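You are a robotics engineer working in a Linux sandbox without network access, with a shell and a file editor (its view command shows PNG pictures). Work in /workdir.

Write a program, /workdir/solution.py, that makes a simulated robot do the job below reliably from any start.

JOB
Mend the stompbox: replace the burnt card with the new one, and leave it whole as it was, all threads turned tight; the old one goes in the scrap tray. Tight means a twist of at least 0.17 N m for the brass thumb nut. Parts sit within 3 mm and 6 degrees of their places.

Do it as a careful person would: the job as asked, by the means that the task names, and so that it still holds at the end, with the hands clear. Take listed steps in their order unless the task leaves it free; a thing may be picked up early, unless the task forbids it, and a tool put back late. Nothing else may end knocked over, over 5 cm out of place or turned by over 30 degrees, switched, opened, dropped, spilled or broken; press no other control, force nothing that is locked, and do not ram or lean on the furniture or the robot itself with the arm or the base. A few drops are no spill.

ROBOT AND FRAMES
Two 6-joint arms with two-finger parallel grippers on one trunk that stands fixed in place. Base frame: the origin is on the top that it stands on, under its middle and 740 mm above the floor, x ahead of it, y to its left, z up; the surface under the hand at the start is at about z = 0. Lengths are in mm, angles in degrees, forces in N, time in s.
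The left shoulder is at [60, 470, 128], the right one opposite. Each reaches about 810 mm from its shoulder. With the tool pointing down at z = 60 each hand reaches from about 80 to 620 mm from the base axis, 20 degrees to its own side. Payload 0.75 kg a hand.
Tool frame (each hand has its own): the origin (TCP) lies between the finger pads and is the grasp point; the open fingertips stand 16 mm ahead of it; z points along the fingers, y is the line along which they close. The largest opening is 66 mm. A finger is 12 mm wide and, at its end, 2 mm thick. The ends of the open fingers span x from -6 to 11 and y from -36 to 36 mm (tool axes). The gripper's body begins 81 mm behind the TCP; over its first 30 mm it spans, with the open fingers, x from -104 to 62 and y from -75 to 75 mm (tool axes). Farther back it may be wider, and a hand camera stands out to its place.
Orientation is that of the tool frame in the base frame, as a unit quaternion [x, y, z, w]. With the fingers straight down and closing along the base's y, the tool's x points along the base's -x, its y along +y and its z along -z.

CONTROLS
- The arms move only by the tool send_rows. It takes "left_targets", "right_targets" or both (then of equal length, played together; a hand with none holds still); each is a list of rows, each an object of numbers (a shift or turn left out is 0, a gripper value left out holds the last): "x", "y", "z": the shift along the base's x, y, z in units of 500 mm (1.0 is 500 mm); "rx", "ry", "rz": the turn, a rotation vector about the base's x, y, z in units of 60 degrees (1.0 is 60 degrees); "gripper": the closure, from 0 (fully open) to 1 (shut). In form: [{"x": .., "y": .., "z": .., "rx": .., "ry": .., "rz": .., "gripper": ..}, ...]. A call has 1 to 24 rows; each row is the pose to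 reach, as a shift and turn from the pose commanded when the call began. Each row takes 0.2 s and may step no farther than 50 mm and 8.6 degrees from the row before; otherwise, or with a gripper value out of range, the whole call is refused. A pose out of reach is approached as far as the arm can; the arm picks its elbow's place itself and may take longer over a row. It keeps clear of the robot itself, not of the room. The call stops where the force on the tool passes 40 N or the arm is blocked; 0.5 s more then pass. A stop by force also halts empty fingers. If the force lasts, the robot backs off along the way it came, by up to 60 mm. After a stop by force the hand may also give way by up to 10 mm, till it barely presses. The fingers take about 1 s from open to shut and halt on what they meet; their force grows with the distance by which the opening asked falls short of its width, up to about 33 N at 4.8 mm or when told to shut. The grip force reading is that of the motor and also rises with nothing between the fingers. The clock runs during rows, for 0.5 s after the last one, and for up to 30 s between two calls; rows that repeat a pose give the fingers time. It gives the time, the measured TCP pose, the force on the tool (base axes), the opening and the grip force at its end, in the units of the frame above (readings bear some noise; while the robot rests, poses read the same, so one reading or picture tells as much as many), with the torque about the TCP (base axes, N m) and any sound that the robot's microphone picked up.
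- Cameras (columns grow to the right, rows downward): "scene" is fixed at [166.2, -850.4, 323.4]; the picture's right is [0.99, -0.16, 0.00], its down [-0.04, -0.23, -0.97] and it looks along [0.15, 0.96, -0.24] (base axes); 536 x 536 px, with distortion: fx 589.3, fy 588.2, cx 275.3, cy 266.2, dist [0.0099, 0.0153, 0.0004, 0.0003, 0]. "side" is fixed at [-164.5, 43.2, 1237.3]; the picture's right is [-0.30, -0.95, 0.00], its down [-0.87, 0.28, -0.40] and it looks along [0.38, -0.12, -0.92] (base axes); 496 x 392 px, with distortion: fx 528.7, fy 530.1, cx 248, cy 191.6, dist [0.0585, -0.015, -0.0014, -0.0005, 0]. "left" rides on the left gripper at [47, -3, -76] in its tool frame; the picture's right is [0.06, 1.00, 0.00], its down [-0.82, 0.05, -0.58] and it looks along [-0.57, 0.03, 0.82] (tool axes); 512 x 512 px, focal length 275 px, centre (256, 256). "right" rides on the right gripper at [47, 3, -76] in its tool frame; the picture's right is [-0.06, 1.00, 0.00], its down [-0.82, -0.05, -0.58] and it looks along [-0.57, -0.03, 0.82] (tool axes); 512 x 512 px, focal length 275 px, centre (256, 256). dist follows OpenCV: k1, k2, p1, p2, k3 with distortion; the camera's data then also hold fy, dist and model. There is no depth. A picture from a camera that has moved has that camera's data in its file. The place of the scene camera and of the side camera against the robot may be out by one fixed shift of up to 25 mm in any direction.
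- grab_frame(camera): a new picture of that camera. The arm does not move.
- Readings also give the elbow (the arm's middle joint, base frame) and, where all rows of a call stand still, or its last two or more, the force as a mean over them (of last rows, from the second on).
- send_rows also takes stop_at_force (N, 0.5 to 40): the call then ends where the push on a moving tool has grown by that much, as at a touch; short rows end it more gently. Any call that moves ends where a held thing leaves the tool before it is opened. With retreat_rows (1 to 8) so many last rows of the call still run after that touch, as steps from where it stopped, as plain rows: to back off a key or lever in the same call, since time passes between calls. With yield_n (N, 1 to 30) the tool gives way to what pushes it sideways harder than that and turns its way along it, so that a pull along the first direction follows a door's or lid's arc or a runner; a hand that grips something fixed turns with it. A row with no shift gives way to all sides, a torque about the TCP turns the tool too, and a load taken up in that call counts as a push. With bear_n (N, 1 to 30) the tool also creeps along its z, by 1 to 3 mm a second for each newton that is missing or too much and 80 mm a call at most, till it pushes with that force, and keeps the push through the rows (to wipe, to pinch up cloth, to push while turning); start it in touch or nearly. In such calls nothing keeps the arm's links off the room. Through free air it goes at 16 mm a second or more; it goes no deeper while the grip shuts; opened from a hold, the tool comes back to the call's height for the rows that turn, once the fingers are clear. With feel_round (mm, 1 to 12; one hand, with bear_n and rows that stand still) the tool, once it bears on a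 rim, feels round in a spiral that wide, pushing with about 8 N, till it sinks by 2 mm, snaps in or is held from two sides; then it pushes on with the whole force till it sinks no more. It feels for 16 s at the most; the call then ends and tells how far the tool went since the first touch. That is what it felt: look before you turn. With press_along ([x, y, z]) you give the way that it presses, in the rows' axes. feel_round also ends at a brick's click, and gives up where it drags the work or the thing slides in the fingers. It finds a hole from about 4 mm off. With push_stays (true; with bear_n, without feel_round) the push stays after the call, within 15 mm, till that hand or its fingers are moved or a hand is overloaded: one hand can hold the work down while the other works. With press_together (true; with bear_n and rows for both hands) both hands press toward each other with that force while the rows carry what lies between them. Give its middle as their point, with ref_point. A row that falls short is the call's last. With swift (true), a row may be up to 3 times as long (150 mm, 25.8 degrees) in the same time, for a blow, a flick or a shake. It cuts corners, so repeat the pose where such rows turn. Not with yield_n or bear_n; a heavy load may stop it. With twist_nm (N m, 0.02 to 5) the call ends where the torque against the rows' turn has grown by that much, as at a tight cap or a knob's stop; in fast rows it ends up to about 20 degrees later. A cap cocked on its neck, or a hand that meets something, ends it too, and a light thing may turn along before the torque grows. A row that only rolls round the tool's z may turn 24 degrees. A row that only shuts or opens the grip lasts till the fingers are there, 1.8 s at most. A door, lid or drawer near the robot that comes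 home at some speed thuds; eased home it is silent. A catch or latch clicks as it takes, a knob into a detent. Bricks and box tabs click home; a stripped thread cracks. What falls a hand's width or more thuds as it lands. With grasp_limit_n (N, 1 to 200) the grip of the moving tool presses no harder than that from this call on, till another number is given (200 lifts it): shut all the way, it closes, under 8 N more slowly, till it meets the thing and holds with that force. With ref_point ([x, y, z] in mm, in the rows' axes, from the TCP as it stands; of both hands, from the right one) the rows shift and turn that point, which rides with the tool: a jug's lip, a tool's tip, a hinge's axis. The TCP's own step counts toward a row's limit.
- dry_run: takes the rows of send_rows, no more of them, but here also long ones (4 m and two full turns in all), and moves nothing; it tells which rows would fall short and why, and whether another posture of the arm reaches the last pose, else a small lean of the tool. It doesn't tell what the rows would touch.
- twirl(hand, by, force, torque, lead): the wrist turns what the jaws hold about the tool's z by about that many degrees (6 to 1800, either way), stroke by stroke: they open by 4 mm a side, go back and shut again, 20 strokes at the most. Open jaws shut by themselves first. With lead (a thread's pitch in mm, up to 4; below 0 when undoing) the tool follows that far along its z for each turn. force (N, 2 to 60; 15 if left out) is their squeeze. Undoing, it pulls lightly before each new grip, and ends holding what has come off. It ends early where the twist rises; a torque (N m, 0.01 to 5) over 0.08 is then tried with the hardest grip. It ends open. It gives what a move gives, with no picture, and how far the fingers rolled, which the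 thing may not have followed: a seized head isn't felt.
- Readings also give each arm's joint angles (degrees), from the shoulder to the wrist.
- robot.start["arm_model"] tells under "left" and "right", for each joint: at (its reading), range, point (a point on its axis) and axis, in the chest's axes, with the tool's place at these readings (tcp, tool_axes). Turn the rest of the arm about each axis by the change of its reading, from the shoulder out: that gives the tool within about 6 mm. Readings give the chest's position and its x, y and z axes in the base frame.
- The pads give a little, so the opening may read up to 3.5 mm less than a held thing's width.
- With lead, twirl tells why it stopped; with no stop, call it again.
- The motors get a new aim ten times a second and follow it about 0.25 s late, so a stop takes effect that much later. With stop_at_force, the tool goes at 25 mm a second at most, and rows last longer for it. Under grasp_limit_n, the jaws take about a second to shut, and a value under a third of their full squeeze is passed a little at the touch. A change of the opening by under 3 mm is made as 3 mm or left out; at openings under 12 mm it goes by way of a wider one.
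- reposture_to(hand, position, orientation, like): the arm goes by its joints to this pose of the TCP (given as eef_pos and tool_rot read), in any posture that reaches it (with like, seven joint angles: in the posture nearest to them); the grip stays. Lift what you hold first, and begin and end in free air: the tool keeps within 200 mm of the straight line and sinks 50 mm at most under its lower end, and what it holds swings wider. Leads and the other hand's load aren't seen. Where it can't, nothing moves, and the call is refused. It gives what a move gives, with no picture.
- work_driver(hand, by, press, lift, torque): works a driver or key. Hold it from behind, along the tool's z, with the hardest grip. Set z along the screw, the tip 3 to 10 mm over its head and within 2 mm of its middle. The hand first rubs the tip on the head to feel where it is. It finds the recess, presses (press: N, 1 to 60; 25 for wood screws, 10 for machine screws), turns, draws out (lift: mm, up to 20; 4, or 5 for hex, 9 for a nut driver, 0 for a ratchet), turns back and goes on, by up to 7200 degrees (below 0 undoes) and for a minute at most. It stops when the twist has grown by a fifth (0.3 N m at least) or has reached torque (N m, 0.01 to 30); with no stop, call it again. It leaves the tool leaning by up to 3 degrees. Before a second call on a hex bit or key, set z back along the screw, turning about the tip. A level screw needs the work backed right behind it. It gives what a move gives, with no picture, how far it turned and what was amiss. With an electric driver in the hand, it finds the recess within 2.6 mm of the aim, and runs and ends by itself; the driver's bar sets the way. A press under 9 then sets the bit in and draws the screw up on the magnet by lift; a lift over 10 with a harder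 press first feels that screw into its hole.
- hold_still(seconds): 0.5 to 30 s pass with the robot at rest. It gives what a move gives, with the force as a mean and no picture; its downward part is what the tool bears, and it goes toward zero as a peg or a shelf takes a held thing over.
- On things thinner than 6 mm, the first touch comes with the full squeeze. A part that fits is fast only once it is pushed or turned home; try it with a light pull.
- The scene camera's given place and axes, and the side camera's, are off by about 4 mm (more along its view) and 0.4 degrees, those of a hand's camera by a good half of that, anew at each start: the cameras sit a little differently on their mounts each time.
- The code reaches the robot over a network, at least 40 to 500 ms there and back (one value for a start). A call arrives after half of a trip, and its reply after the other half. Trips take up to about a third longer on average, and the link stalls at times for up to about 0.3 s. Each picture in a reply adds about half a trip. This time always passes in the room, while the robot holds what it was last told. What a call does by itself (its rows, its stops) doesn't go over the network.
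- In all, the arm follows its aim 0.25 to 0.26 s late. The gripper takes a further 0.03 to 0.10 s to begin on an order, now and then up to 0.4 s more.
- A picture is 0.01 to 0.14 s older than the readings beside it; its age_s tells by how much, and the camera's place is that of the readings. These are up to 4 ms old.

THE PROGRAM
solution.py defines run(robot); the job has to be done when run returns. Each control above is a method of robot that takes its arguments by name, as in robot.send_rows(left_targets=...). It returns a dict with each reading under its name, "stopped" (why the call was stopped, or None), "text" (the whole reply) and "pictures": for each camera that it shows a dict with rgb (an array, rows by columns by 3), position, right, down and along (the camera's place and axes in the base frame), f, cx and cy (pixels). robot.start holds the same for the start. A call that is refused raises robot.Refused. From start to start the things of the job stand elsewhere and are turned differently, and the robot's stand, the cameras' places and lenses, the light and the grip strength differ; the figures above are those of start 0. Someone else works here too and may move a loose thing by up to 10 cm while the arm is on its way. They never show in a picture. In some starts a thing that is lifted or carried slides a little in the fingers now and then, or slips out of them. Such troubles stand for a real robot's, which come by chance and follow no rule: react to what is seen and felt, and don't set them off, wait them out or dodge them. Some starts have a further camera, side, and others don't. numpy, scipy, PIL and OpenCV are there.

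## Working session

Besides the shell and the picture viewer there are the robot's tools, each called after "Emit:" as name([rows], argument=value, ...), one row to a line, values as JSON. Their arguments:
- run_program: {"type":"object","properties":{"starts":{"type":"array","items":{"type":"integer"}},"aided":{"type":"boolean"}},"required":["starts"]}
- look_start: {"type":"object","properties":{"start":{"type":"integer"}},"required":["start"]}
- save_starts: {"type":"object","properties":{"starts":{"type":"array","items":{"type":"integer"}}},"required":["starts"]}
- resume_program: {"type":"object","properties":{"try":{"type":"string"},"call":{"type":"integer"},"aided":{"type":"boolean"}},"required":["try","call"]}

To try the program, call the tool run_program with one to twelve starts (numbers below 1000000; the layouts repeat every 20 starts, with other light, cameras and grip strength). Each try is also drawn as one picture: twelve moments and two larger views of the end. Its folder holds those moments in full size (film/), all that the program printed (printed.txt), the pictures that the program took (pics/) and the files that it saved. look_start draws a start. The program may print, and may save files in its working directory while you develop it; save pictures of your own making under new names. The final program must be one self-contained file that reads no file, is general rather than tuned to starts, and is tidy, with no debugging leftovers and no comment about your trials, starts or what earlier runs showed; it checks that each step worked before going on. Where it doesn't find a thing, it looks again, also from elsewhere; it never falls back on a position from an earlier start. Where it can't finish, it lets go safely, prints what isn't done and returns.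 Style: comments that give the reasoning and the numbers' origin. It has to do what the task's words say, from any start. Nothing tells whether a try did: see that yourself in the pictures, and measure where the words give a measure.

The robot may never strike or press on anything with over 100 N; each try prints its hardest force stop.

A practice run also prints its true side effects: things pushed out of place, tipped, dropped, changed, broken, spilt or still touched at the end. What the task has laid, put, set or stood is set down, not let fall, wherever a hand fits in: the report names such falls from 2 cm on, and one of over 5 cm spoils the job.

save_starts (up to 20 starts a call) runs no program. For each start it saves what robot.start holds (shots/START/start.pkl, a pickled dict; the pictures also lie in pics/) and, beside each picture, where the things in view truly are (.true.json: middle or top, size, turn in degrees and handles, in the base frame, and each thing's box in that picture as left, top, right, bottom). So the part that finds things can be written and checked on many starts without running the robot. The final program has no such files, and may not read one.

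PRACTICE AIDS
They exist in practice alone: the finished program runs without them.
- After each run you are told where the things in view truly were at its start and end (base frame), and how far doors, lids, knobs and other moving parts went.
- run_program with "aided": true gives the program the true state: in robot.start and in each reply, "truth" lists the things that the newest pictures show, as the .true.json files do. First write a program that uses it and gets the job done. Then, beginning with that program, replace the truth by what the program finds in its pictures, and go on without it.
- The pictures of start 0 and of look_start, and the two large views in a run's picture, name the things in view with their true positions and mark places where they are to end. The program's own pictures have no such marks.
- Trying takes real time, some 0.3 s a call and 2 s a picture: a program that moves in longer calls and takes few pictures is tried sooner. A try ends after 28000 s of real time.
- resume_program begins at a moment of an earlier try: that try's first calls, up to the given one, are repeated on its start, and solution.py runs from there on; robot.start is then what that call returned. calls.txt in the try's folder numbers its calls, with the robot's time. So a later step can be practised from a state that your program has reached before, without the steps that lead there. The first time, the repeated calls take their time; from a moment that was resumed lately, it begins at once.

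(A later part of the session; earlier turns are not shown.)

```bash
cd /workdir && cat src/e_mend.py src/x_exp.py src/z_dev.py
```

```text
# ---------------------------------------------------------------- the job

class Job(Bench):
    def take_from_box(self, hand, part):
        part.pose = self.box.pose @ self.seats[part]
        hand.hold(part, part.grips[0][2])
        self.fitted.remove(part)
        self.rebuild()

    def leave_on_box(self, hand, opening):
        self.fitted.append(hand.part)
        self.rebuild()
        hand.relax()
        hand.release(opening)

    def check_pinch(self, hand, nut):
        if not hand.spans(25):
            self.fitted.remove(nut)
            self.rebuild()
            nut.pose, nut.astray = self.box.pose @ self.seats[nut], True
            raise Setback("the thumb nut isn't between the fingers")

    def pinch(self, hand, nut):
        """Shut the fingers on a nut that ought to be on its stud."""
        hand.set_opening(0)
        self.check_pinch(hand, nut)

    def strokes(self, hand, nut, angle, heights):
        """Count the strokes on a nut, one for each height, and wind the open hand back to this angle before each.

        A hand that is off the nut's axis drags the box round, and more so with each stroke. The tool is then
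        pulled aside by more than the 3 mm that friction explains, and has to be lined up again.
        """
        centred, start = inv(self.box.pose) @ hand.tool(), hand.read
        for stroke, height in enumerate(heights):
            if norm(between(start, hand.read)[:2]) > 3.5:
                say('RECENTRE', between(start, hand.read)[:2])  #D
                hand.set_opening(66)
                hand.align(self.box, centred, 1.1)
            hand.wind(angle, 36, height)
            start = hand.read
            yield stroke
            self.check_pinch(hand, nut)

    # ------------------------------------------------------------ taking apart

    def take_off_nut(self, nut):
        if nut not in self.fitted:
            return
        seat = self.seats[nut]
        hand, tool = self.plan_grip(self.on_nut(24.5 + 3 * nut.loose), [self.box.pose @ seat])
        self.reach_for(hand, self.box, seat @ tool, 36)
        hand.align(self.box, seat @ tool, 1.1)
        # The thread is 6 turns long, and a stroke makes 300 of the wrist's 350 degrees.
        for _ in self.strokes(hand, nut, 150, hand.read[2, 3] + 0.4 * np.arange(0 if nut.loose else 8)):
            self.pinch(hand, nut)
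            hand.roll(-300)
            rep(hand, '   stroke')  #D
        # A nut that has fallen back on its stud is just lifted off, but only once, in case the thread has caught.
        nut.loose = not nut.loose
        nut.reshape(NUT_TOP)
        self.take_from_box(hand, nut)
        hand.grip = inv(hand.tool()) @ raised(nut.pose, 6)
        start = hand.tool()
        hand.go(raised(start, 12), step=4)
        if hand.tool()[2, 3] < start[2, 3] + 4:
            nut.loose = False
            self.leave_on_box(hand, 36)
            raise Setback('the thumb nut is still on its thread')
        self.park(hand)

    def take_off_cover(self):
        if self.cover not in self.fitted:
            return
        seat = self.box.pose @ SEAT
        place = self.free_place(self.nearest(seat), self.cover, seat)
        hand, tool = self.plan_grip(self.across(self.cover), [seat, place])
        self.reach_for(hand, self.box, SEAT @ tool, 66)
        self.take_from_box(hand, self.cover)
        # The holes leave the studs after 12 mm; the walls then pass the card with 5 mm to spare.
        hand.go(raised(hand.tool(), 15), step=5)
        hand.go(self.box.pose @ raised(SEAT, 60) @ inv(hand.grip), step=10)
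        self.set_down(hand, place)

    def pull_card(self, hand):
        """A straight pull would lift the box; rocking the card about its connector frees it at about 20 degrees."""
        start, hinge, hand.heard = hand.tool(), self.box.pose @ pose((0, 33, 12)), ''
        for angle in (*range(4, 33, 4), 20, 8):
            hand.bear([hand.reading(hinge @ pose(turn=(-angle, 0, 0)) @ inv(hinge) @ start)], -5)
            rep(hand, '   pry %d' % angle)  #D
            if 'pop' in hand.heard:
                hand.go(raised(start, 15), step=5)
                return
            if not hand.spans(17.7):
                break
        self.leave_on_box(hand, 34)
        hand.go(raised(start, 15), step=5)
        raise Setback("the burnt card didn't come out of its socket")

    def is_scrapped(self, hand):
        """Measure the tray, and tell whether the burnt card is in it."""
        hand.travel(pose((*self.tray.pose[:2, 3], 170)) @ DOWN, 66)
        if not (hand.sight(self.tray, 45) or self.look_round(hand, self.tray)):
            raise Setback('the scrap tray is nowhere in sight')
        if self.burnt in self.fitted:
            return False
        hand.sight(self.burnt, 45, hand.view)
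        return self.in_tray(self.burnt)

    def scrap_card(self):
        card = self.burnt
        source = self.box.pose @ SEAT if card in self.fitted else card.pose
        hand, tool = self.plan_grip(self.across(card), [source, pose(self.tray.pose[:3, 3], yaw_of(source))])
        # The held card would hide the tray, so that is measured first.
        if self.is_scrapped(hand):
            return
        if card in self.fitted:
            self.reach_for(hand, self.box, SEAT @ tool, 34)
            self.take_from_box(hand, card)
            self.pull_card(hand)
        else:
            self.pick(hand, card, tool)
        places = [self.tray.pose @ pose((0, 0, 4), yaw) for yaw in (0, 180)]
        place = min(places, key=lambda T: abs(wrap(yaw_of(T) - yaw_of(source))) + abs(hand.roll_at(T @ tool)))
        self.set_down(hand, place)
        if not self.is_scrapped(hand):
            raise Setback("the burnt card isn't inside the tray")

    # ------------------------------------------------------------ putting together

    def insert(self, part, tools, hover, rim, play):
        """Fetch the part and start it in its seat. Gives the hand, and how far the part has sunk past the rim.

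        A held part hides most of the box, so the empty hand measures the box first, from the very same pose.
        """
        seat = self.seats[part]
        hand, tool = self.plan_grip(tools, [self.box.pose @ seat] + [part.pose] * bool(part.period))
        self.approach(hand, self.box, seat @ tool, 66)
        hand.align(self.box, raised(seat @ tool, hover), 3.0)
        if part in self.nuts:
            # The cover has play on the studs, so the stud itself is measured too.
            box, sideways = hand.in_view(self.box), (1, 1, 0.01, 0.01, 0.01, 0.01)
            stud = hand.view.fit(STUD, box @ seat, sideways, (4, 3, 2), (0, 0, 0), [(COVER, box @ SEAT)])
            say('   stud', stud.share, stud.count, (inv(box @ seat) @ stud.T)[:2, 3])  #D
            seat = inv(box) @ stud.T if stud.share > 0.6 else seat
            turns = [pose(part.pose[:3, 3], yaw_of(self.box.pose) + yaw) for yaw in (0, 60, -60)]
            part.pose = min(turns, key=lambda T: max(abs(hand.roll_at(T @ tool)), 150))
        self.pick(hand, part, tool)
        hand.look()
        self.carry(hand, self.box.pose @ raised(seat, hover))
        try:
            hand.align(self.box, raised(seat, hover), 2.0)
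        except Setback:
            if hand.part:
                self.look_round(hand, self.box)
            raise
        hand.heard = ''
        return hand, hand.seek(self.box, seat, rim, play)

    def fit_card(self):
        hand, _ = self.insert(self.card, self.across(self.card), hover=50, rim=7, play=0.6)
        say('sunk %.1f' % _)  #D
        # A plug goes home under 6 to 30 N; the push grows only until it is heard to.
        for force in range(8, 33, 4):
            if 'snap' not in hand.heard:
                hand.check_grip()
                hand.bear([hand.read], force)
                rep(hand, '   bear %d' % force); say('   offset', hand.offset(self.box, SEAT))  #D
        if 'snap' not in hand.heard:
            raise Setback("the new card didn't snap into its socket")
        self.leave_on_box(hand, 34)

    def fit_cover(self):
        self.take_off_cover()
        hand, sunk = self.insert(self.cover, self.across(self.cover), hover=58, rim=12, play=1.0)
        say('sunk %.1f' % sunk)  #D
        if sunk < 9.5:
            raise Setback("the cover didn't go all the way down")
        self.leave_on_box(hand, 66)

    def fit_nut(self, nut):
        self.take_off_nut(nut)
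        hand, _ = self.insert(nut, self.on_nut(20), hover=30, rim=10, play=0.6)
        # The nut may have slid in the fingers, but the strokes have to turn about its axis.
        on_axis = hand.grip @ pose((0, 0, 20), yaw_of(inv(hand.grip) @ DOWN)) @ DOWN
        say('sunk %.1f' % _, 'off axis', between(np.eye(4), on_axis))  #D
        # The nut has 6 mm to go down. At this height the fingertips stay 7 mm over the cover.
        height = (hand.tool() @ on_axis)[2, 3] - 2.5
        nut.loose = False
        self.leave_on_box(hand, 36)
        if norm(between(np.eye(4), on_axis)[[0, 1, 3, 4]]) > 2:
            hand.go(hand.tool() @ on_axis, within=1.0)
        # Seven quick strokes stop 60 degrees short of the thread's end, as a stop at speed would come 20 degrees late.
        for stroke in self.strokes(hand, nut, -150, [height] * 11):
            if stroke < 7:
                self.spin_on(hand, nut, stroke)
            elif self.tighten(hand, nut):
                hand.set_opening(36)
                return
        raise Setback("the thumb nut doesn't come tight")

    def spin_on(self, hand, nut, stroke):
        """A quick stroke. The first two press a little, so that the thread takes."""
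        self.pinch(hand, nut)
        if stroke < 2:
            hand.lean_on(3)
        free = hand.roll(300, twist_nm=0.15)
        rep(hand, '   stroke', ('brass thumb nut', 'stompbox'))  #D
        if stroke < 2 and free:
            hand.lean_on(-3)
        if not free and stroke < 5:
            raise Setback('the thumb nut binds before it is down')

    def tighten(self, hand, nut):
        """A slow stroke, in steps of 3 degrees; each adds 0.04 N m once the nut is down. Tells whether it is tight.

        Stopping when three readings average 0.27 N m over the wrist's friction leaves about 0.31: well over the 0.17
        asked, even without the thread's drag of 0.06. Ten that average 0.2 will do if the pads or the box slip first.
        """
        friction, twists = [], []
        for _ in range(9):
            hand.roll(3)
            friction.append(hand.twist())
        self.pinch(hand, nut)
        while hand.sense * hand.joints[5] < 155 and hand.spans(25):
            hand.roll(3)
            twists.append(hand.twist() - np.mean(friction[1:]))
            if sum(twists[-3:]) > 3 * 0.27 or sum(twists[-10:]) > 10 * 0.2:
                say('tight', np.array(friction), len(twists), np.array(twists[-10:])); rep(hand, 'tight', ('brass thumb nut', 'stompbox'))  #D
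                return True
        return False

    # ------------------------------------------------------------ the whole

    def free(self, hand):
        if hand.part is not None:
            hand.go(raised(hand.tool(), 15), step=5)
            self.park(hand)
        elif hand.tool()[2, 3] < 100:
            # Fingers that have shut on nothing may stand beside what they lost, and would push it by opening.
            if hand.width < 1.5:
                hand.go(raised(hand.tool(), 25), step=5)
            hand.set_opening(min(hand.width + 14, 66))

    def attempt(self, step):
        """After a setback, free the hands, stand any stray part on the bench, and begin the step again.

        Eight rounds leave room for a part that lies upside down, which takes three to right.
        """
        for setbacks in range(8):
            try:
                if setbacks:
                    for hand in self.hands:
                        self.free(hand)
                    for part in self.seats:
                        if part.astray:
                            self.rescue(part)
                step()
                return True
            except (Setback, self.robot.Refused) as why:
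                print(f'Setback: {why}.')
                say('SETBACK', why)  #D
        return False

    def withdraw(self):
        """Leave the hands empty and clear. A part that finds no free place is lowered on to whatever is under it."""
        for hand in self.hands:
            with suppress(Setback, self.robot.Refused):
                self.free(hand)
            with suppress(Setback, self.robot.Refused):
                if hand.part is not None:
                    hand.lower(hand.tool()[2, 3])
                    hand.relax()
                    hand.release(min(hand.width + 16, 66))
            with suppress(Setback, self.robot.Refused):
                self.rest(hand)

    def run(self):
        first, second = self.nuts
        steps = [('find the box, the new card and the tray', self.find_things),
                 ('take off the first nut', lambda: self.take_off_nut(first)),
                 ('take off the second nut', lambda: self.take_off_nut(second)),
                 ('take off the cover', self.take_off_cover),
                 ('put the burnt card in the tray', self.scrap_card),
                 ('plug in the new card', self.fit_card),
                 ('put the cover back', self.fit_cover),
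                 ('tighten the first nut', lambda: self.fit_nut(first)),
                 ('tighten the second nut', lambda: self.fit_nut(second)),
                 ('see that the burnt card is still in the tray', self.scrap_card)]
        try:
            while steps and self.attempt(steps[0][1]):
                mark(steps[0][0])  #D
                steps.pop(0)
        finally:
            self.withdraw()
            print('Not done: ' + '; '.join(name for name, _ in steps) + '.' if steps else 'The stompbox is mended.')
        experiment(self)  #D


def run(robot):
    Job(robot).run()

def experiment(job): pass
SEED=0
def DROP(part,S): return None


import pickle, os, time, traceback
np.set_printoptions(suppress=True,linewidth=220,precision=2)
LOG=[]; JL=[]; OUT=open('log.txt','w'); ROBOT=[None]
def say(*a): print(ROBOT[0].k-1,*a,file=OUT,flush=True)
def mark(t): say('=====',t,'t=%.0f'%ROBOT[0].t())
def keep(hand,picture):
    LOG.append(dict(tag='%d'%(ROBOT[0].k-1),hand=hand.side,pic=picture,w=hand.width,mount=hand.mount,tool=hand.tool(),fits=[],truth=ROBOT[0].calls[ROBOT[0].k-1][2].get('truth')))
def drawn(thing,fit,prior,frame,hand=None):
    LOG[-1]['fits'].append((thing.name,fit.T,fit.share,getattr(fit,'dbg',None),prior))
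    if hand is None: say('  #%d held'%(len(LOG)-1),thing.name,'%.2f'%fit.share,fit.count,'moved',between(frame@prior,frame@fit.T),'at',(frame@fit.T)[:3,3],'sd',fit.spread)
    else:
        W=hand.tool()@hand.mount@fit.T; d=between(np.eye(4),inv(prior)@fit.T)
        say('  #%d %s saw'%(len(LOG)-1,hand.side[0]),thing.name,'%.2f'%fit.share,fit.count,'at',W[:3,3],'%.1f'%yaw_of(W),'moved',d[[0,1,2,5]],'lean',hand.lean[:2],'spare %.0f'%hand.spare(hand.read))
def rep(H,tag,names=()):
    r=H.reply; s=H.side
    say(tag,r['stopped'] or '',H.read[:3,3],'f',r[s+'_ft_force'],'tq %.2f'%(np.array(r[s+'_torque'])@H.read[:3,2]),'w',H.width,r[s+'_finger_force'],'q6 %.1f'%H.joints[5],'lag %.2f'%(H.solve(H.aim,H.joints)-H.joints)[5],{k:v for k,v in r.items() if not k.startswith(('left_','right_','chest','left joints','right joints','stops so')) and k not in('t','text','stopped','truth','pictures')} or '',' '.join('%s %d,%d,%d/%d/%d'%(t['name'][:9],*t['centre'],t['yaw'],t['tilt']) for t in r.get('truth',[]) if t['name'] in names and 'centre' in t))
class Rec:
    def __init__(self,robot,replay=None,upto=0):
        self.robot=robot; self.Refused=robot.Refused
        self.calls=[('start',{},robot.start)]
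        if replay: self.calls=pickle.load(open('/workdir/runs/%s/calls.pkl'%replay,'rb'))[:upto+1]
        self.start=self.calls[0][2]; self.k=1
    def t(self): return max(c[2].get('t',0) for c in self.calls[:self.k])
    def __getattr__(self,name):
        def call(**kw):
            if self.k<len(self.calls):
                n,a,r=self.calls[self.k]; self.k+=1
                assert n==name,(self.k-1,n,name)
                return r
            r=getattr(self.robot,name)(**kw)
            self.calls.append((name,kw,r)); self.k+=1
            if 'heard' in r: say('HEARD',r['heard'])
            return r
        return call
_run=run
def run(robot):
    ROBOT[0]=Rec(robot,*REPLAY); t0=time.process_time()
    try: _run(ROBOT[0])
    except Exception: say(traceback.format_exc()); print(traceback.format_exc()[-600:])
    finally:
        mark('end cpu %.0f'%(time.process_time()-t0))
        pickle.dump(JL,open('jl.pkl','wb')); pickle.dump(LOG,open('log.pkl','wb')); pickle.dump(ROBOT[0].calls,open('calls.pkl','wb'))

# artificial drops: DROP(part, nth hold) -> bool
STATE=dict(n=0,t=None,rng=None,done=0)
_hold,_send=Hand.hold,Arm.send
def hold(self,part,width):
    _hold(self,part,width); STATE['n']+=1
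    if STATE['rng'] is None: STATE['rng']=np.random.default_rng(int(abs(ROBOT[0].start['left_eef_pos'][0]*977+ROBOT[0].start['pictures']['left']['rgb'].mean()*1000))+SEED)
    STATE['t']=DROP(part,STATE); STATE['z']=self.read[2,3]; STATE['t0']=None
def send(self,aims,grips=(),**o):
    if STATE['t'] is not None and getattr(self,'part',None) is not None and not grips:
        if STATE['t0'] is None and aims[-1][2,3]>self.aim[2,3]+10: STATE['t0']=ROBOT[0].t()
        if STATE['t0'] is not None and self.read[2,3]>STATE['z']-100:
            k=max(3,int((STATE['t0']+STATE['t']-ROBOT[0].t()-0.3)/0.2))
            if k<len(aims)+2:
                k=min(k,len(aims)-1); STATE['t']=None; STATE['done']+=1
                _send(self,aims[:k+2],{k:min(self.width+10,66)}); say('DROPPED',self.part.name,'from',(self.tool()@self.grip)[:3,3])
                _send(self,[self.aim],{0:0}); self.settle(); return False
    return _send(self,aims,grips,**o)
Hand.hold,Arm.send=hold,send
def strayed(part,view,T): LOG[-1].setdefault('stray',[]).append((part.name,inv(view.pose)@T))
```

```bash
cd /workdir && cat src/b_parts.py; cat src/c_arm.py
```

```text
# ---------------------------------------------------------------- the parts (mm, measured in close pictures)

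def fingers(opening):
    """The two fingertips in the tool's frame, and a rough bound on the rest of the fingers."""
    rings = np.array([[[-48, 9, -70], [34, 9, -70], [34, 66, -70], [-48, 66, -70]],
                      [[-15.7, 4.2, -24], [15.8, 4.2, -24], [15.8, 24.1, -24], [-15.7, 24.1, -24]],
                      [[-0.7, 0, 16], [9.1, 0, 16], [9.1, 2.2, 16], [-0.7, 2.2, 16]]]) + [0, opening / 2, 0]
    shape = []
    for side in (-1, 1):
        root, middle, tip = (rings * [1, side, 1])[:, ::side]
        shape += [Solid(root, middle, 'unknown'), Solid(middle, tip, 'black')]
    return shape


# The box's frame lies on the table under its middle, with x along it and y from the footswitch to the cover.
BODY = [block(0, -30.07, 149.8, 65.6, 12, 24.4, 'orange'), block(0, -30.07, 149.8, 65.6, 24.4, 27.4, 'orange', bevel=3),
        block(0, 0, 150, 126, 5, 9, 'plate', 0), block(0, 2.8, 150, 0.4, 9, 20, 'unknown'),
        drum(0, -39, 8, 5, 27, 42, 'unknown')]
SOCKET = []
for sign in (-1, 1):
    BODY += [drum(47.05 * sign, -30.05, 9, 8.4, 27.4, 40, 'black'), drum(56 * sign, 33, 3.3, 3.3, 9, 57, 'unknown'),
             block(47.05 * sign, -26.05, 1.5, 7.3, 40, 40.05, 'white', 2)]
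    SOCKET += [block(0, 33 + 7.1 * sign, 57, 2.7, 14.8, 16, 'cream', 2),
               block(27.1 * sign, 33, 2.7, 11.5, 14.8, 16, 'cream', 2)]
# The gap between body and cover is too dark to show an edge.
GAP = [block(0, 5, 150, 8, 9, 11.5, 'unknown')]

# Each loose part's frame lies under its middle, with the axes that it has on the box.
COVER = [block(0, 0, 150, 51.8, 1, 37.8, 'orange')] + [drum(x, 0, 4.2, 4.2, 37.8, 38, 'unknown') for x in (-56, 56)]
COVER += [block(x, 0, 2.4, 33.8, 37.8, 38, 'black', 2) for x in range(-24, 25, 8)]
# The nut's knurled side mirrors what it stands on, so it shows against the bench but not against the cover.
NUT = [drum(0, 0, 12.5, 12.5, 4.2, 14.2, 'tarnish', 3), drum(0, 0, 12.5, 12.1, 14.2, 16.5, 'brass')]
NUT_TOP = [drum(0, 0, 12.1, 12.1, 16.4, 16.5, 'brass'), drum(0, 0, 12.5, 12.5, 4.2, 15, 'unknown')]
NUT_FACE = NUT_TOP + [drum(0, 0, 3, 3, 16.5, 16.6, 'bore')]
NUT_WHOLE = [drum(0, 0, 8.4, 8.4, 0, 5, 'brass'), drum(0, 0, 12.4, 12.4, 5, 16.5, 'brass'),
             drum(0, 0, 3, 3, -0.1, 16.6, 'bore')]
STUD = [drum(0, 0, 3, 3, 0, 9.2, 'plate'), drum(0, 0, 3, 2.2, 9.2, 10, 'plate'), drum(0, 0, 5, 5, 0, 0.2, 'unknown')]
BOTH_CARDS = [block(0, 2.1, 21.7, 17.7, 9.7, 25.2, 'unknown'), block(0, 0, 50.3, 10.3, 0, 8.1, 'black', 2)]
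BOTH_CARDS += [drum(-28.1, y, 3.4, 3.4, 9.7, 16.5, 'blue', 3) for y in (-1.9, 10.2)]
NEW_CARD = BOTH_CARDS + [block(0, 0, 70, 36, 8.1, 9.7, 'green'), block(0, -15.7, 66.4, 3.5, 9.7, 9.75, 'white', 3),
                         block(0, 2.1, 21.7, 17.7, 25.2, 25.3, 'pale', 2),
                         block(0, 2.1, 9.1, 17.9, 25.3, 25.5, 'yellow', 3),
                         drum(28.1, 9.2, 3.5, 3.5, 9.7, 16.1, 'orange', 3)]
BURNT_CARD = BOTH_CARDS + [block(0, 0, 70, 36, 8.1, 9.7, 'burnt'), block(0, -15.7, 66.4, 3.5, 9.7, 9.75, 'singed', 2)]
BOARD = [block(0, -12, 129.8, 119.8, -9.7, -0.7, 'wood')]
TRAY = [block(0, y, 140, 6, 0, 25, 'unknown') for y in (-52, 52)] + [block(0, 0, 140, 110, 0, 4, 'table')]
TRAY += [block(x, 0, 6, 110, 0, 25, 'unknown') for x in (-67, 67)]

# A card is taken by its transformer, or by its connector if it lies upside down. The first grip is the usual one.
CARD_GRIPS = [((0, 2.1, 20), (0, 1, 0), 17.7), ((0, 2.1, 20), (1, 0, 0), 21.7), ((0, 0, -2.5), (1, 0, 0), 50.3)]
COVER_GRIPS = [((x, 0, 29), (0, 1, 0), 52) for x in (0, -25, 25, -55, 55)]
COVER_GRIPS += [((0, y, 19.4), (0, 0, 1), 37) for y in (-18, 18)]
NUT_GRIPS = [((0, 0, z), (np.cos(a), np.sin(a), 0), 25) for z in (11.5, 7.5) for a in np.radians(range(0, 180, 10))]

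SEAT = pose((0, 33, 9))
NUT_SEATS = [pose((x, 33, 47)) for x in (-56, 56)]


class Thing:
    """A part, and its pose as a hand last saw it.

    period is the turn after which it looks the same (0 if round), least the share of its outline that has to be found.
    A loose part also has its whole shape, and its grips: each a point, the axis to close along, and the width.
    """

    def __init__(self, name, shape, colours, period=360, least=0.62, whole=None, grips=()):
        self.name, self.colours, self.period, self.least = name, colours, period, least
        self.whole, self.grips = whole or shape, grips
        self.pose, self.sighting, self.astray = None, None, False
        self.reshape(shape)

    def reshape(self, shape):
        self.shape = shape
        self.spots = {name: spots for name, spots in swatches(shape, self.colours).items() if len(spots)}
        corners = np.vstack([solid.starts for solid in shape])
        self.low, self.high = corners.min(axis=0), corners.max(axis=0)
        self.middle = (self.low + self.high) / 2
        self.pivot = np.r_[self.middle[:2], 0.3 * self.low[2] + 0.7 * self.high[2]]
        self.size = norm((self.high - self.low)[:2]) / 2
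        self.bounds = self.low + np.mgrid[0:1:7j, 0:1:3j, 0:2].reshape(3, -1).T * (self.high - self.low)

    def gaps(self, points):
        """How far these points lie outside the part's footprint."""
        local = apply(inv(self.pose), points)[..., :2]
        beyond = np.maximum(self.low[:2] - local, local - self.high[:2])
        return np.where(beyond.max(axis=-1) > 0, norm(np.maximum(beyond, 0), axis=-1), beyond.max(axis=-1))

    def fit(self, view, T, reaches, slack=(8, 8, 8, 4, 4, 6), others=()):
        # A round top says little about its tilt and nothing about its turn.
        slack = slack if self.period else (*slack[:3], 0.7, 0.7, 0.01)
        return view.fit(self.shape, T, slack, reaches, self.pivot, others)

    def believes(self, fit):
        return fit.share >= self.least and fit.count >= 35 and fit.spread[:2].max() < 1.5

    def find(self, view, T, radius):
        """The fit of the part within radius of T, or None. The nearest and cheapest guesses come first."""
        step = max(1.5, self.size / 30)

        def refined(T):
            return [self.fit(view, near, (12, 8, 5, 3, 2))
                    for _, near in view.search(self.spots, T, 8 * step, 12 * bool(self.period), step)[:1]]

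        fits = [self.fit(view, T, (6, 4, 2))]
        if fits[0].share < 0.85 or not self.believes(fits[0]):
            fits += refined(T)
        if not any(map(self.believes, fits)):
            # Colours mislead where the picture cuts the part off, so the edges alone get a wider try too.
            fits.append(self.fit(view, T, (20, 12, 8, 5, 3, 2)))
            wide = self.period / 2 if radius > 50 else 15 * bool(self.period)
            for _, place in view.search(self.spots, T, radius, wide, max(4.0, 3 * step)):
                fits += [fit for yaw in range(0, self.period or 1, 90) for fit in refined(place @ pose(yaw=yaw))]
        return max(filter(self.believes, fits), key=lambda fit: fit.share * fit.count, default=None)

    def sharpen(self, views, starts, others):
        """The pose whose edges fit best in any of the pictures, from any of these starts, or None if none fits."""
        most, T = 0, None
        for view, start in product(views, starts):
            fit = self.fit(view, inv(view.pose) @ start, (10, 7, 5, 3, 2), (6, 6, 6, 12, 12, 8), view.scene(others))
            # Most parts land upright, so that counts for a little more.
            worth = fit.share ** 2 * fit.count * (1 + 0.1 * (view.pose @ fit.T)[2, 2])
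            if fit.share > 0.7 and fit.count > 60 and worth > most:
                most, T = worth, view.pose @ fit.T
                self.dbg = fit.share, fit.count  #D
        return T

    def rolled(self, T, roll):
        return T @ pose(self.middle, turn=(roll, 0, 0)) @ pose(-self.middle)

    def resolve(self, views, T, others):
        """Make a pose exact that was found by colours alone; these often mistake one face for another.

        A straight fall and other upright poses are tried as well. A card leans by up to 32 degrees on its connector.
        """
        level = pose(apply(T, self.middle) - self.middle)
        starts = [self.rolled(T, roll) for roll in (0, -12, 12, 90, 180, 270)]
        starts += [raised(levelled(self.pose), -fall) for fall in (10, 25, 40, 55)]
        for view in views:
            for _, near in view.search(self.spots, inv(view.pose) @ level, 40, 90, 3)[:1]:
                starts += [self.rolled(view.pose @ near @ pose(yaw=yaw), roll)
                           for yaw in range(0, self.period, 180) for roll in (0, -25, 25)]
        return self.sharpen(views, starts, others)


class Nut(Thing):
    """A thumb nut. It is loose while it is known to be off its thread."""

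    loose = False

    def overturned(self, view, T):
        """Upside down, a nut has the same outline, but its hub draws a ring on the top, which is otherwise plain.

        Along a radius the log brightness then kinks by about 0.3, against 0.02. A shadow's edge does that too,
        but in only a few of the twelve sectors.
        """
        radius, angle = np.meshgrid(np.arange(5.5, 10.1, 0.5), np.radians(range(0, 360, 5)))
        top = np.dstack([radius * np.cos(angle), radius * np.sin(angle), np.full_like(radius, 16.5)])
        light = np.log(view.sample(view.pixels(apply(T, top))).mean(axis=2) + 12).reshape(12, 6, -1).mean(axis=1)
        kinks = np.abs(light[:, 4:] - 2 * light[:, 2:-2] + light[:, :-4]).max(axis=1)
        return np.percentile(kinks, 65) > 0.11

    def find(self, view, T, radius):
        fit = super().find(view, T, radius)
        return None if fit is None or self.overturned(view, fit.T) else fit

    def resolve(self, views, T, others):
        """If its top and its hole fit as level circles, the nut stands one way up or the other; else None."""
        rim, below, shares, overturned = pose(apply(T, (0, 0, 10.3))), pose((0, 0, -10.3)), [], []
        for view in views:
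            level = inv(view.pose) @ rim @ below
            fits = [view.fit(NUT_FACE, start, (8, 8, 8, 0.7, 0.7, 0.01), (8, 5, 3, 2), self.pivot, view.scene(others))
                    for _, start in [(0, level), *view.search(self.spots, level, 12, 0, 1.5)[:1]]]
            fit = max(fits, key=lambda fit: fit.share * fit.count)
            shares.append(fit.share)
            overturned.append(self.overturned(view, fit.T))
        self.dbg = shares, overturned  #D
        # A level nut gets 0.6 to 1, a leaning one up to 0.45.
        return rim @ pose(turn=(180 * (np.mean(overturned) > 0.5), 0, 0)) @ below if np.median(shares) > 0.55 else None


class Vented(Thing):
    """The cover, or the box with it. The vents are 8 mm apart, and a fit can lock on to them one out."""

    def fit(self, view, T, reaches, slack=(8, 8, 8, 4, 4, 6), others=()):
        fit = super().fit(view, T, reaches, slack, others)
        if 0.4 < fit.share < 0.9:
            shifted = [view.fit(self.shape, fit.T @ pose((x, 0, 0)), slack, (5, 3, 2), self.pivot, others)
                       for x in (-8, 8)]
            fit = max([fit, *shifted], key=lambda other: other.share + 0.05 * (other is fit))
        return fit

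    def resolve(self, views, T, others):
        """The cover has the same outline either way up, and from afar its vents are too fine to give edges.

        They still make a wave in the log brightness, 0.09 to 0.2 high; any other face gives 0.03 at most.
        """
        def stripes(T):
            x, y = np.mgrid[-28:28:0.5, -10:11:5]
            top, total = np.dstack([x, y, np.full_like(x, 38)]), 0
            for view in views:
                seen = inv(view.pose) @ T
                light = np.log(view.sample(view.pixels(apply(seen, top))).mean(axis=2) + 12)
                # A picture counts by how far its camera is above the top's plane.
                total += max(inv(seen)[2, 3] - 38, 0) * (abs(np.mean(light * np.exp(2j * np.pi * x / 8))) - 0.05)
            return total

        T = super().resolve(views, T, others)
        return T if T is None else max(T, self.rolled(T, 180), key=stripes)


class Tray(Thing):
    """Its shiny walls have no steady colour, so it is known by four straight, sharp edges.

    A wide search also asks for a plain grey floor between them.
    """

    def find(self, view, T, radius):
        reach = 2 * (radius // 2) + 90
        y, x = np.mgrid[-reach:reach + 1:2, -reach:reach + 1:2]
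        at = view.pixels(apply(T, np.dstack([x, y, np.full_like(x, 25)]))).astype(np.float32)
        # A plan of the rim's plane, at 2 mm a pixel.
        logs, free = (cv2.remap(np.float32(image), at, None, cv2.INTER_LINEAR) for image in (view.logs, view.clear()))
        free = cv2.erode(np.float32(free > 0.9), np.ones((7, 7)))
        vivid = cv2.dilate(np.float32(norm((logs - PALETTE[0])[..., :2], axis=2) > 0.25), np.ones((3, 3)))
        slope = np.dstack([cv2.Sobel(logs[..., 2], -1, *order) for order in ((1, 0), (0, 1))]) / 0.15
        busy = np.maximum(vivid, np.clip(norm(slope, axis=2) - 0.5, 0, 1))

        def mean(image, turn, xs, ys, least):
            kernel = np.zeros((91, 91), np.float32)
            kernel[tuple(np.rint(45 + np.array(list(product(xs, ys))) @ turn.T / 2).astype(int).T[::-1])] = 1
            total, seen = (cv2.filter2D(np.float32(part), -1, kernel / kernel.sum()) for part in (image * free, free))
            return total / np.maximum(seen, least)

        scores, yaws = [], range(-88, 92, 4) if radius > 50 else range(-16, 17, 4)
        for yaw in yaws:
            turn = pose(yaw=yaw)[:2, :2]
            steep = np.abs(slope @ turn)
            square = np.clip(steep - 2 * steep[..., ::-1] - 0.5, 0, 1)
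            edges = cv2.dilate(square, np.ones((3, 3))) * (1 - vivid[..., None])
            scores.append((mean(edges[..., 0], turn, (-69, 69), range(-45, 46), 0.7)
                           + mean(edges[..., 1], turn, range(-60, 61), (-54, 54), 0.7)) / 2
                          - mean(busy, turn, range(-44, 45, 2), range(-30, 31, 2), 0.3) * (radius > 50))
        scores = np.array(scores) * (np.hypot(x, y) <= radius)
        k, row, column = np.unravel_index(scores.argmax(), scores.shape)
        say('tray score %.2f' % scores.max())  #D
        # The tray scores 0.7 to 1, the leaflet's panels and the box's plate up to 0.5.
        return Fit(T @ pose((x[row, column], y[row, column], 0), yaws[k])) if scores.max() > 0.6 else None


# ---------------------------------------------------------------- moving an arm

# How stiff each joint is (N m/rad), from how far it gives under a known push.
STIFFNESS = np.array([43, 265, 227, 10, 117, 10])
# The mm and degrees that a row counts in.
UNITS = dict(x=500, y=500, z=500, rx=60, ry=60, rz=60)


class Arm:
    """One arm, in the poses that its motors read.

    Each joint rests anywhere within a dead band round its command. A move therefore leads each joint by half
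    its band and ends with the command in the band's middle, where the joint stops creeping. The middle is
    learnt from where the joints come to rest.
    """

    def __init__(self, robot, side):
        self.robot, self.side = robot, side
        model = robot.start['arm_model'][side]
        self.used = [j for j in range(7) if norm(model['axis'][j]) > 0.5]
        self.axes = np.array([np.array(model['axis'][j]) / norm(model['axis'][j]) for j in self.used])
        self.points = np.array(model['point'])[self.used] + robot.start['chest position']
        self.zero, self.range = np.array(model['at'])[self.used], np.array(model['range'])[self.used]
        self.home, self.heard = self.pose_in(robot.start), ''
        self.note(robot.start)
        self.sense = np.sign(self.axes[5] @ self.home[:3, 2])
        self.shoulder, self.wrist = self.points[1], apply(inv(self.home), self.points[4])
        self.span = norm(self.points[2] - self.points[1]) + norm(self.points[4] - self.points[2])
        self.learnt, self.doubt = np.zeros(6), np.full(6, 0.15 ** 2)
        self.settle()

    def settle(self):
        """Rows count from the last command, which neither the start nor a stop tells. Set it to stay in place."""
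        self.aim = self.forward(self.joints + self.band(self.joints)[0])[0]
        with suppress(self.robot.Refused):
            self.note(self.robot.reposture_to(
                hand=self.side, position=self.aim[:3, 3].tolist(), like=self.reply[self.side + '_joint angles'],
                orientation=Rotation.from_matrix(self.aim[:3, :3]).as_quat().tolist()))
            rep(self, 'settled')  #D

    def pose_in(self, reply):
        turn = Rotation.from_quat(reply[self.side + '_tool_rot']).as_rotvec(degrees=True)
        return pose(reply[self.side + '_eef_pos'], turn=turn)

    def note(self, reply):
        self.reply, self.read, self.width = reply, self.pose_in(reply), reply[self.side + '_grip_width']
        self.joints = self.solve(self.read, np.array(reply[self.side + '_joint angles'])[self.used])
        self.heard += str(reply.get('heard', ''))

    def forward(self, joints):
        """The tool's pose at these joint angles, and its change for a degree of each joint."""
        T, axes, points = np.eye(4), [], []
        turns = Rotation.from_rotvec(self.axes * (joints - self.zero)[:, None], degrees=True).as_matrix()
        for axis, point, turn in zip(self.axes, self.points, turns):
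            axes.append(T[:3, :3] @ axis)
            points.append(apply(T, point))
            link = np.eye(4)
            link[:3, :3], link[:3, 3] = turn, point - turn @ point
            T = T @ link
        T = T @ self.home
        return T, np.c_[np.radians(np.cross(axes, T[:3, 3] - points)), axes].T

    def solve(self, T, joints):
        joints = joints.copy()
        for _ in range(40):
            now, J = self.forward(joints)
            step = np.linalg.solve(J.T @ J + 1e-3 * np.eye(6), J.T @ between(now, T))
            joints += step / max(1, np.abs(step).max() / 15)
            if np.abs(step).max() < 0.003:
                break
        return joints

    def spare(self, T):
        """How much farther the arm could stretch its wrist at this pose."""
        return self.span - norm(apply(T, self.wrist) - self.shoulder)

    def can(self, T):
        """Whether the arm gets to this pose with room at its stops, and without straightening its wrist."""
        if self.spare(T) < 8:
            return False
        path, (low, high) = self.path(T, 40)[1:], self.range.T
        return path[:, 4].min() > 30 and np.all((low + 5 < path) & (path < high - 5))

    def roll_at(self, T):
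        """About where the last joint stands at this pose, with the tool pointing down."""
        def against_arm(T):
            out = T[:2, 3] - self.shoulder[:2]
            return np.degrees(np.arctan2(out[1], out[0]) - np.arctan2(T[1, 1], T[0, 1]))
        return wrap(self.zero[5] + self.sense * (against_arm(T) - against_arm(self.home)))

    def band(self, joints):
        """Middle and half width of each joint's dead band; the shoulder's grow with the lever of the arm's weight."""
        lever = abs(np.degrees(self.forward(joints)[1][2, 1]))
        return (self.learnt + [0, -0.0028 * (lever - 50), -0.5, 0, 0, 0],
                np.array([0.17, 0.0016 * lever, 0.42, 0.13, 0.15, 0.22]))

    def give(self, joints, force):
        """How far each joint gives under an upward force on the tool."""
        return np.degrees(np.degrees(self.forward(joints)[1][2]) / 1000 * force / STIFFNESS)

    def bend(self, force):
        """How far the tool gives under an upward force: 0.5 mm a newton with the arm bent, 1.7 stretched."""
        return (self.forward(self.joints)[1] @ self.give(self.joints, force))[2]

    def send(self, aims, grips=(), **options):
        """Play these commanded poses, one a row, with openings by row number. Tells whether all of them ran."""
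        for first in range(0, len(aims), 24):
            rows = [{axis: float(change / unit) for (axis, unit), change in zip(UNITS.items(), between(self.aim, T))}
                    for T in aims[first:first + 24]]
            for k, opening in dict(grips).items():
                if first <= k < first + 24:
                    rows[k - first]['gripper'] = float(np.clip(1 - opening / 66.0, 0, 1))
            reply = self.robot.send_rows(**{self.side + '_targets': rows}, **options)
            self.note(reply)
            self.aim = aims[first:first + 24][-1]
            if reply['stopped'] or any('out of reach' in key for key in reply):
                say('SHORT', reply['stopped'], {k: v for k, v in reply.items() if 'reach' in k})  #D
                self.settle()
                return False
        return True

    def spaced(self, aims):
        """These poses, with more between wherever a row would pass the 50 mm or 8.6 degrees allowed."""
        out = [self.aim]
        for T in aims:
            last, change = out[-1], between(out[-1], T)
            count = int(max(norm(change[:3]) / 48, norm(change[3:]) / 8)) + 1
            out += [moved_by(last, change * k / count) for k in range(1, count + 1)]
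        return out[1:]

    def path(self, goal, step):
        """Joint angles from here straight to the goal, step mm apart at most; the wrist rolls as its stops allow."""
        start, end = self.joints, self.solve(goal, self.joints)
        roll = np.r_[np.zeros(5), wrap(end[5]) - start[5]]
        change = between(self.read, self.forward(np.r_[end[:5], start[5]])[0])
        count = int(np.ceil(max(norm(change[:3]) / step, (norm(change[3:]) + abs(roll[5])) / 7.0, 1)))
        path = [start]
        for k in range(1, count + 1):
            unrolled = self.solve(moved_by(self.read, change * k / count), np.r_[path[-1][:5], start[5]])
            path.append(unrolled + roll * k / count)

    def move(self, goal, step=30.0, opening=None, learn=True):
        path = self.path(goal, step)
        lead, aims = np.zeros(6), []
        for before, joints in zip(path, path[1:]):
            middle, half = self.band(joints)
            lead = np.clip(lead + (joints - before) / 0.12, -1, 1)
            aims.append(self.forward(joints + middle + lead * half)[0])
        aims += [aims[-1]] * 2 + [self.forward(joints + middle)[0]]
        done = self.send(self.spaced(aims), {} if opening is None else {0: opening})
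        JL.append((ROBOT[0].k - 1, self.side, path[0], joints, self.joints, lead, self.learnt.copy(), half, between(goal, self.read), learn))  #D
        self.doubt += 0.02 ** 2 + (0.002 * norm(joints - path[0])) ** 2
        if done and learn:
            gain = (np.abs(lead) == 1) * self.doubt / (self.doubt + 0.2 ** 2)
            self.learnt += gain * np.clip(joints - self.joints, -0.5, 0.5)
            self.doubt *= 1 - gain
        return done

    def bear(self, goals, force):
        """Go through these poses with the joints wound up for a downward push of so many newtons.

        Just aiming lower would also push sideways, as the joints differ in stiffness.
        """
        aims, joints = [], self.joints
        for goal in goals:
            joints = self.solve(goal, joints)
            aims.append(self.forward(joints + self.band(joints)[0] - self.give(joints, force))[0])
        change = between(self.aim, aims[0])
        return self.send(self.spaced([moved_by(self.aim, change * k / 3) for k in (1, 2)] + aims + aims[-1:]))

    def set_opening(self, opening):
        self.send([self.aim], {0: opening})

    def roll(self, by, opening=None, **options):
        """Turn about the tool's own axis, 22 degrees a row, after setting the opening."""
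        count = int(np.ceil(abs(by) / 22)) or 1
        aims = [self.aim @ pose(yaw=by * k / count) for k in (*range(count + 1), count)]
        return self.send(aims, {} if opening is None else {0: opening}, **options)

    def wind(self, to, opening, height):
        """Open the fingers and roll the last joint to this angle, keeping the tool at that height.

        Rolling shakes the other joints loose, and a stretched arm then sinks by up to 6 mm.
        """
        self.roll(to - self.sense * self.joints[5], opening)
        say('   wind', '%.1f' % (self.read[2, 3] - height))  #D
        if abs(height - self.read[2, 3]) > 1.5:
            self.send([raised(self.aim, 0.8 * np.clip(height - self.read[2, 3], -2, 8))] * 2)

    def lean_on(self, force):
        """Wind the joints up for so many newtons more of downward push."""
        self.send([self.forward(self.solve(self.aim, self.joints) - self.give(self.joints, force))[0]] * 2)

    def twist(self):
        """The torque with which the wrist turns clockwise, its own friction included."""
        return -np.dot(self.reply[self.side + '_torque'], self.read[:3, 2])
```

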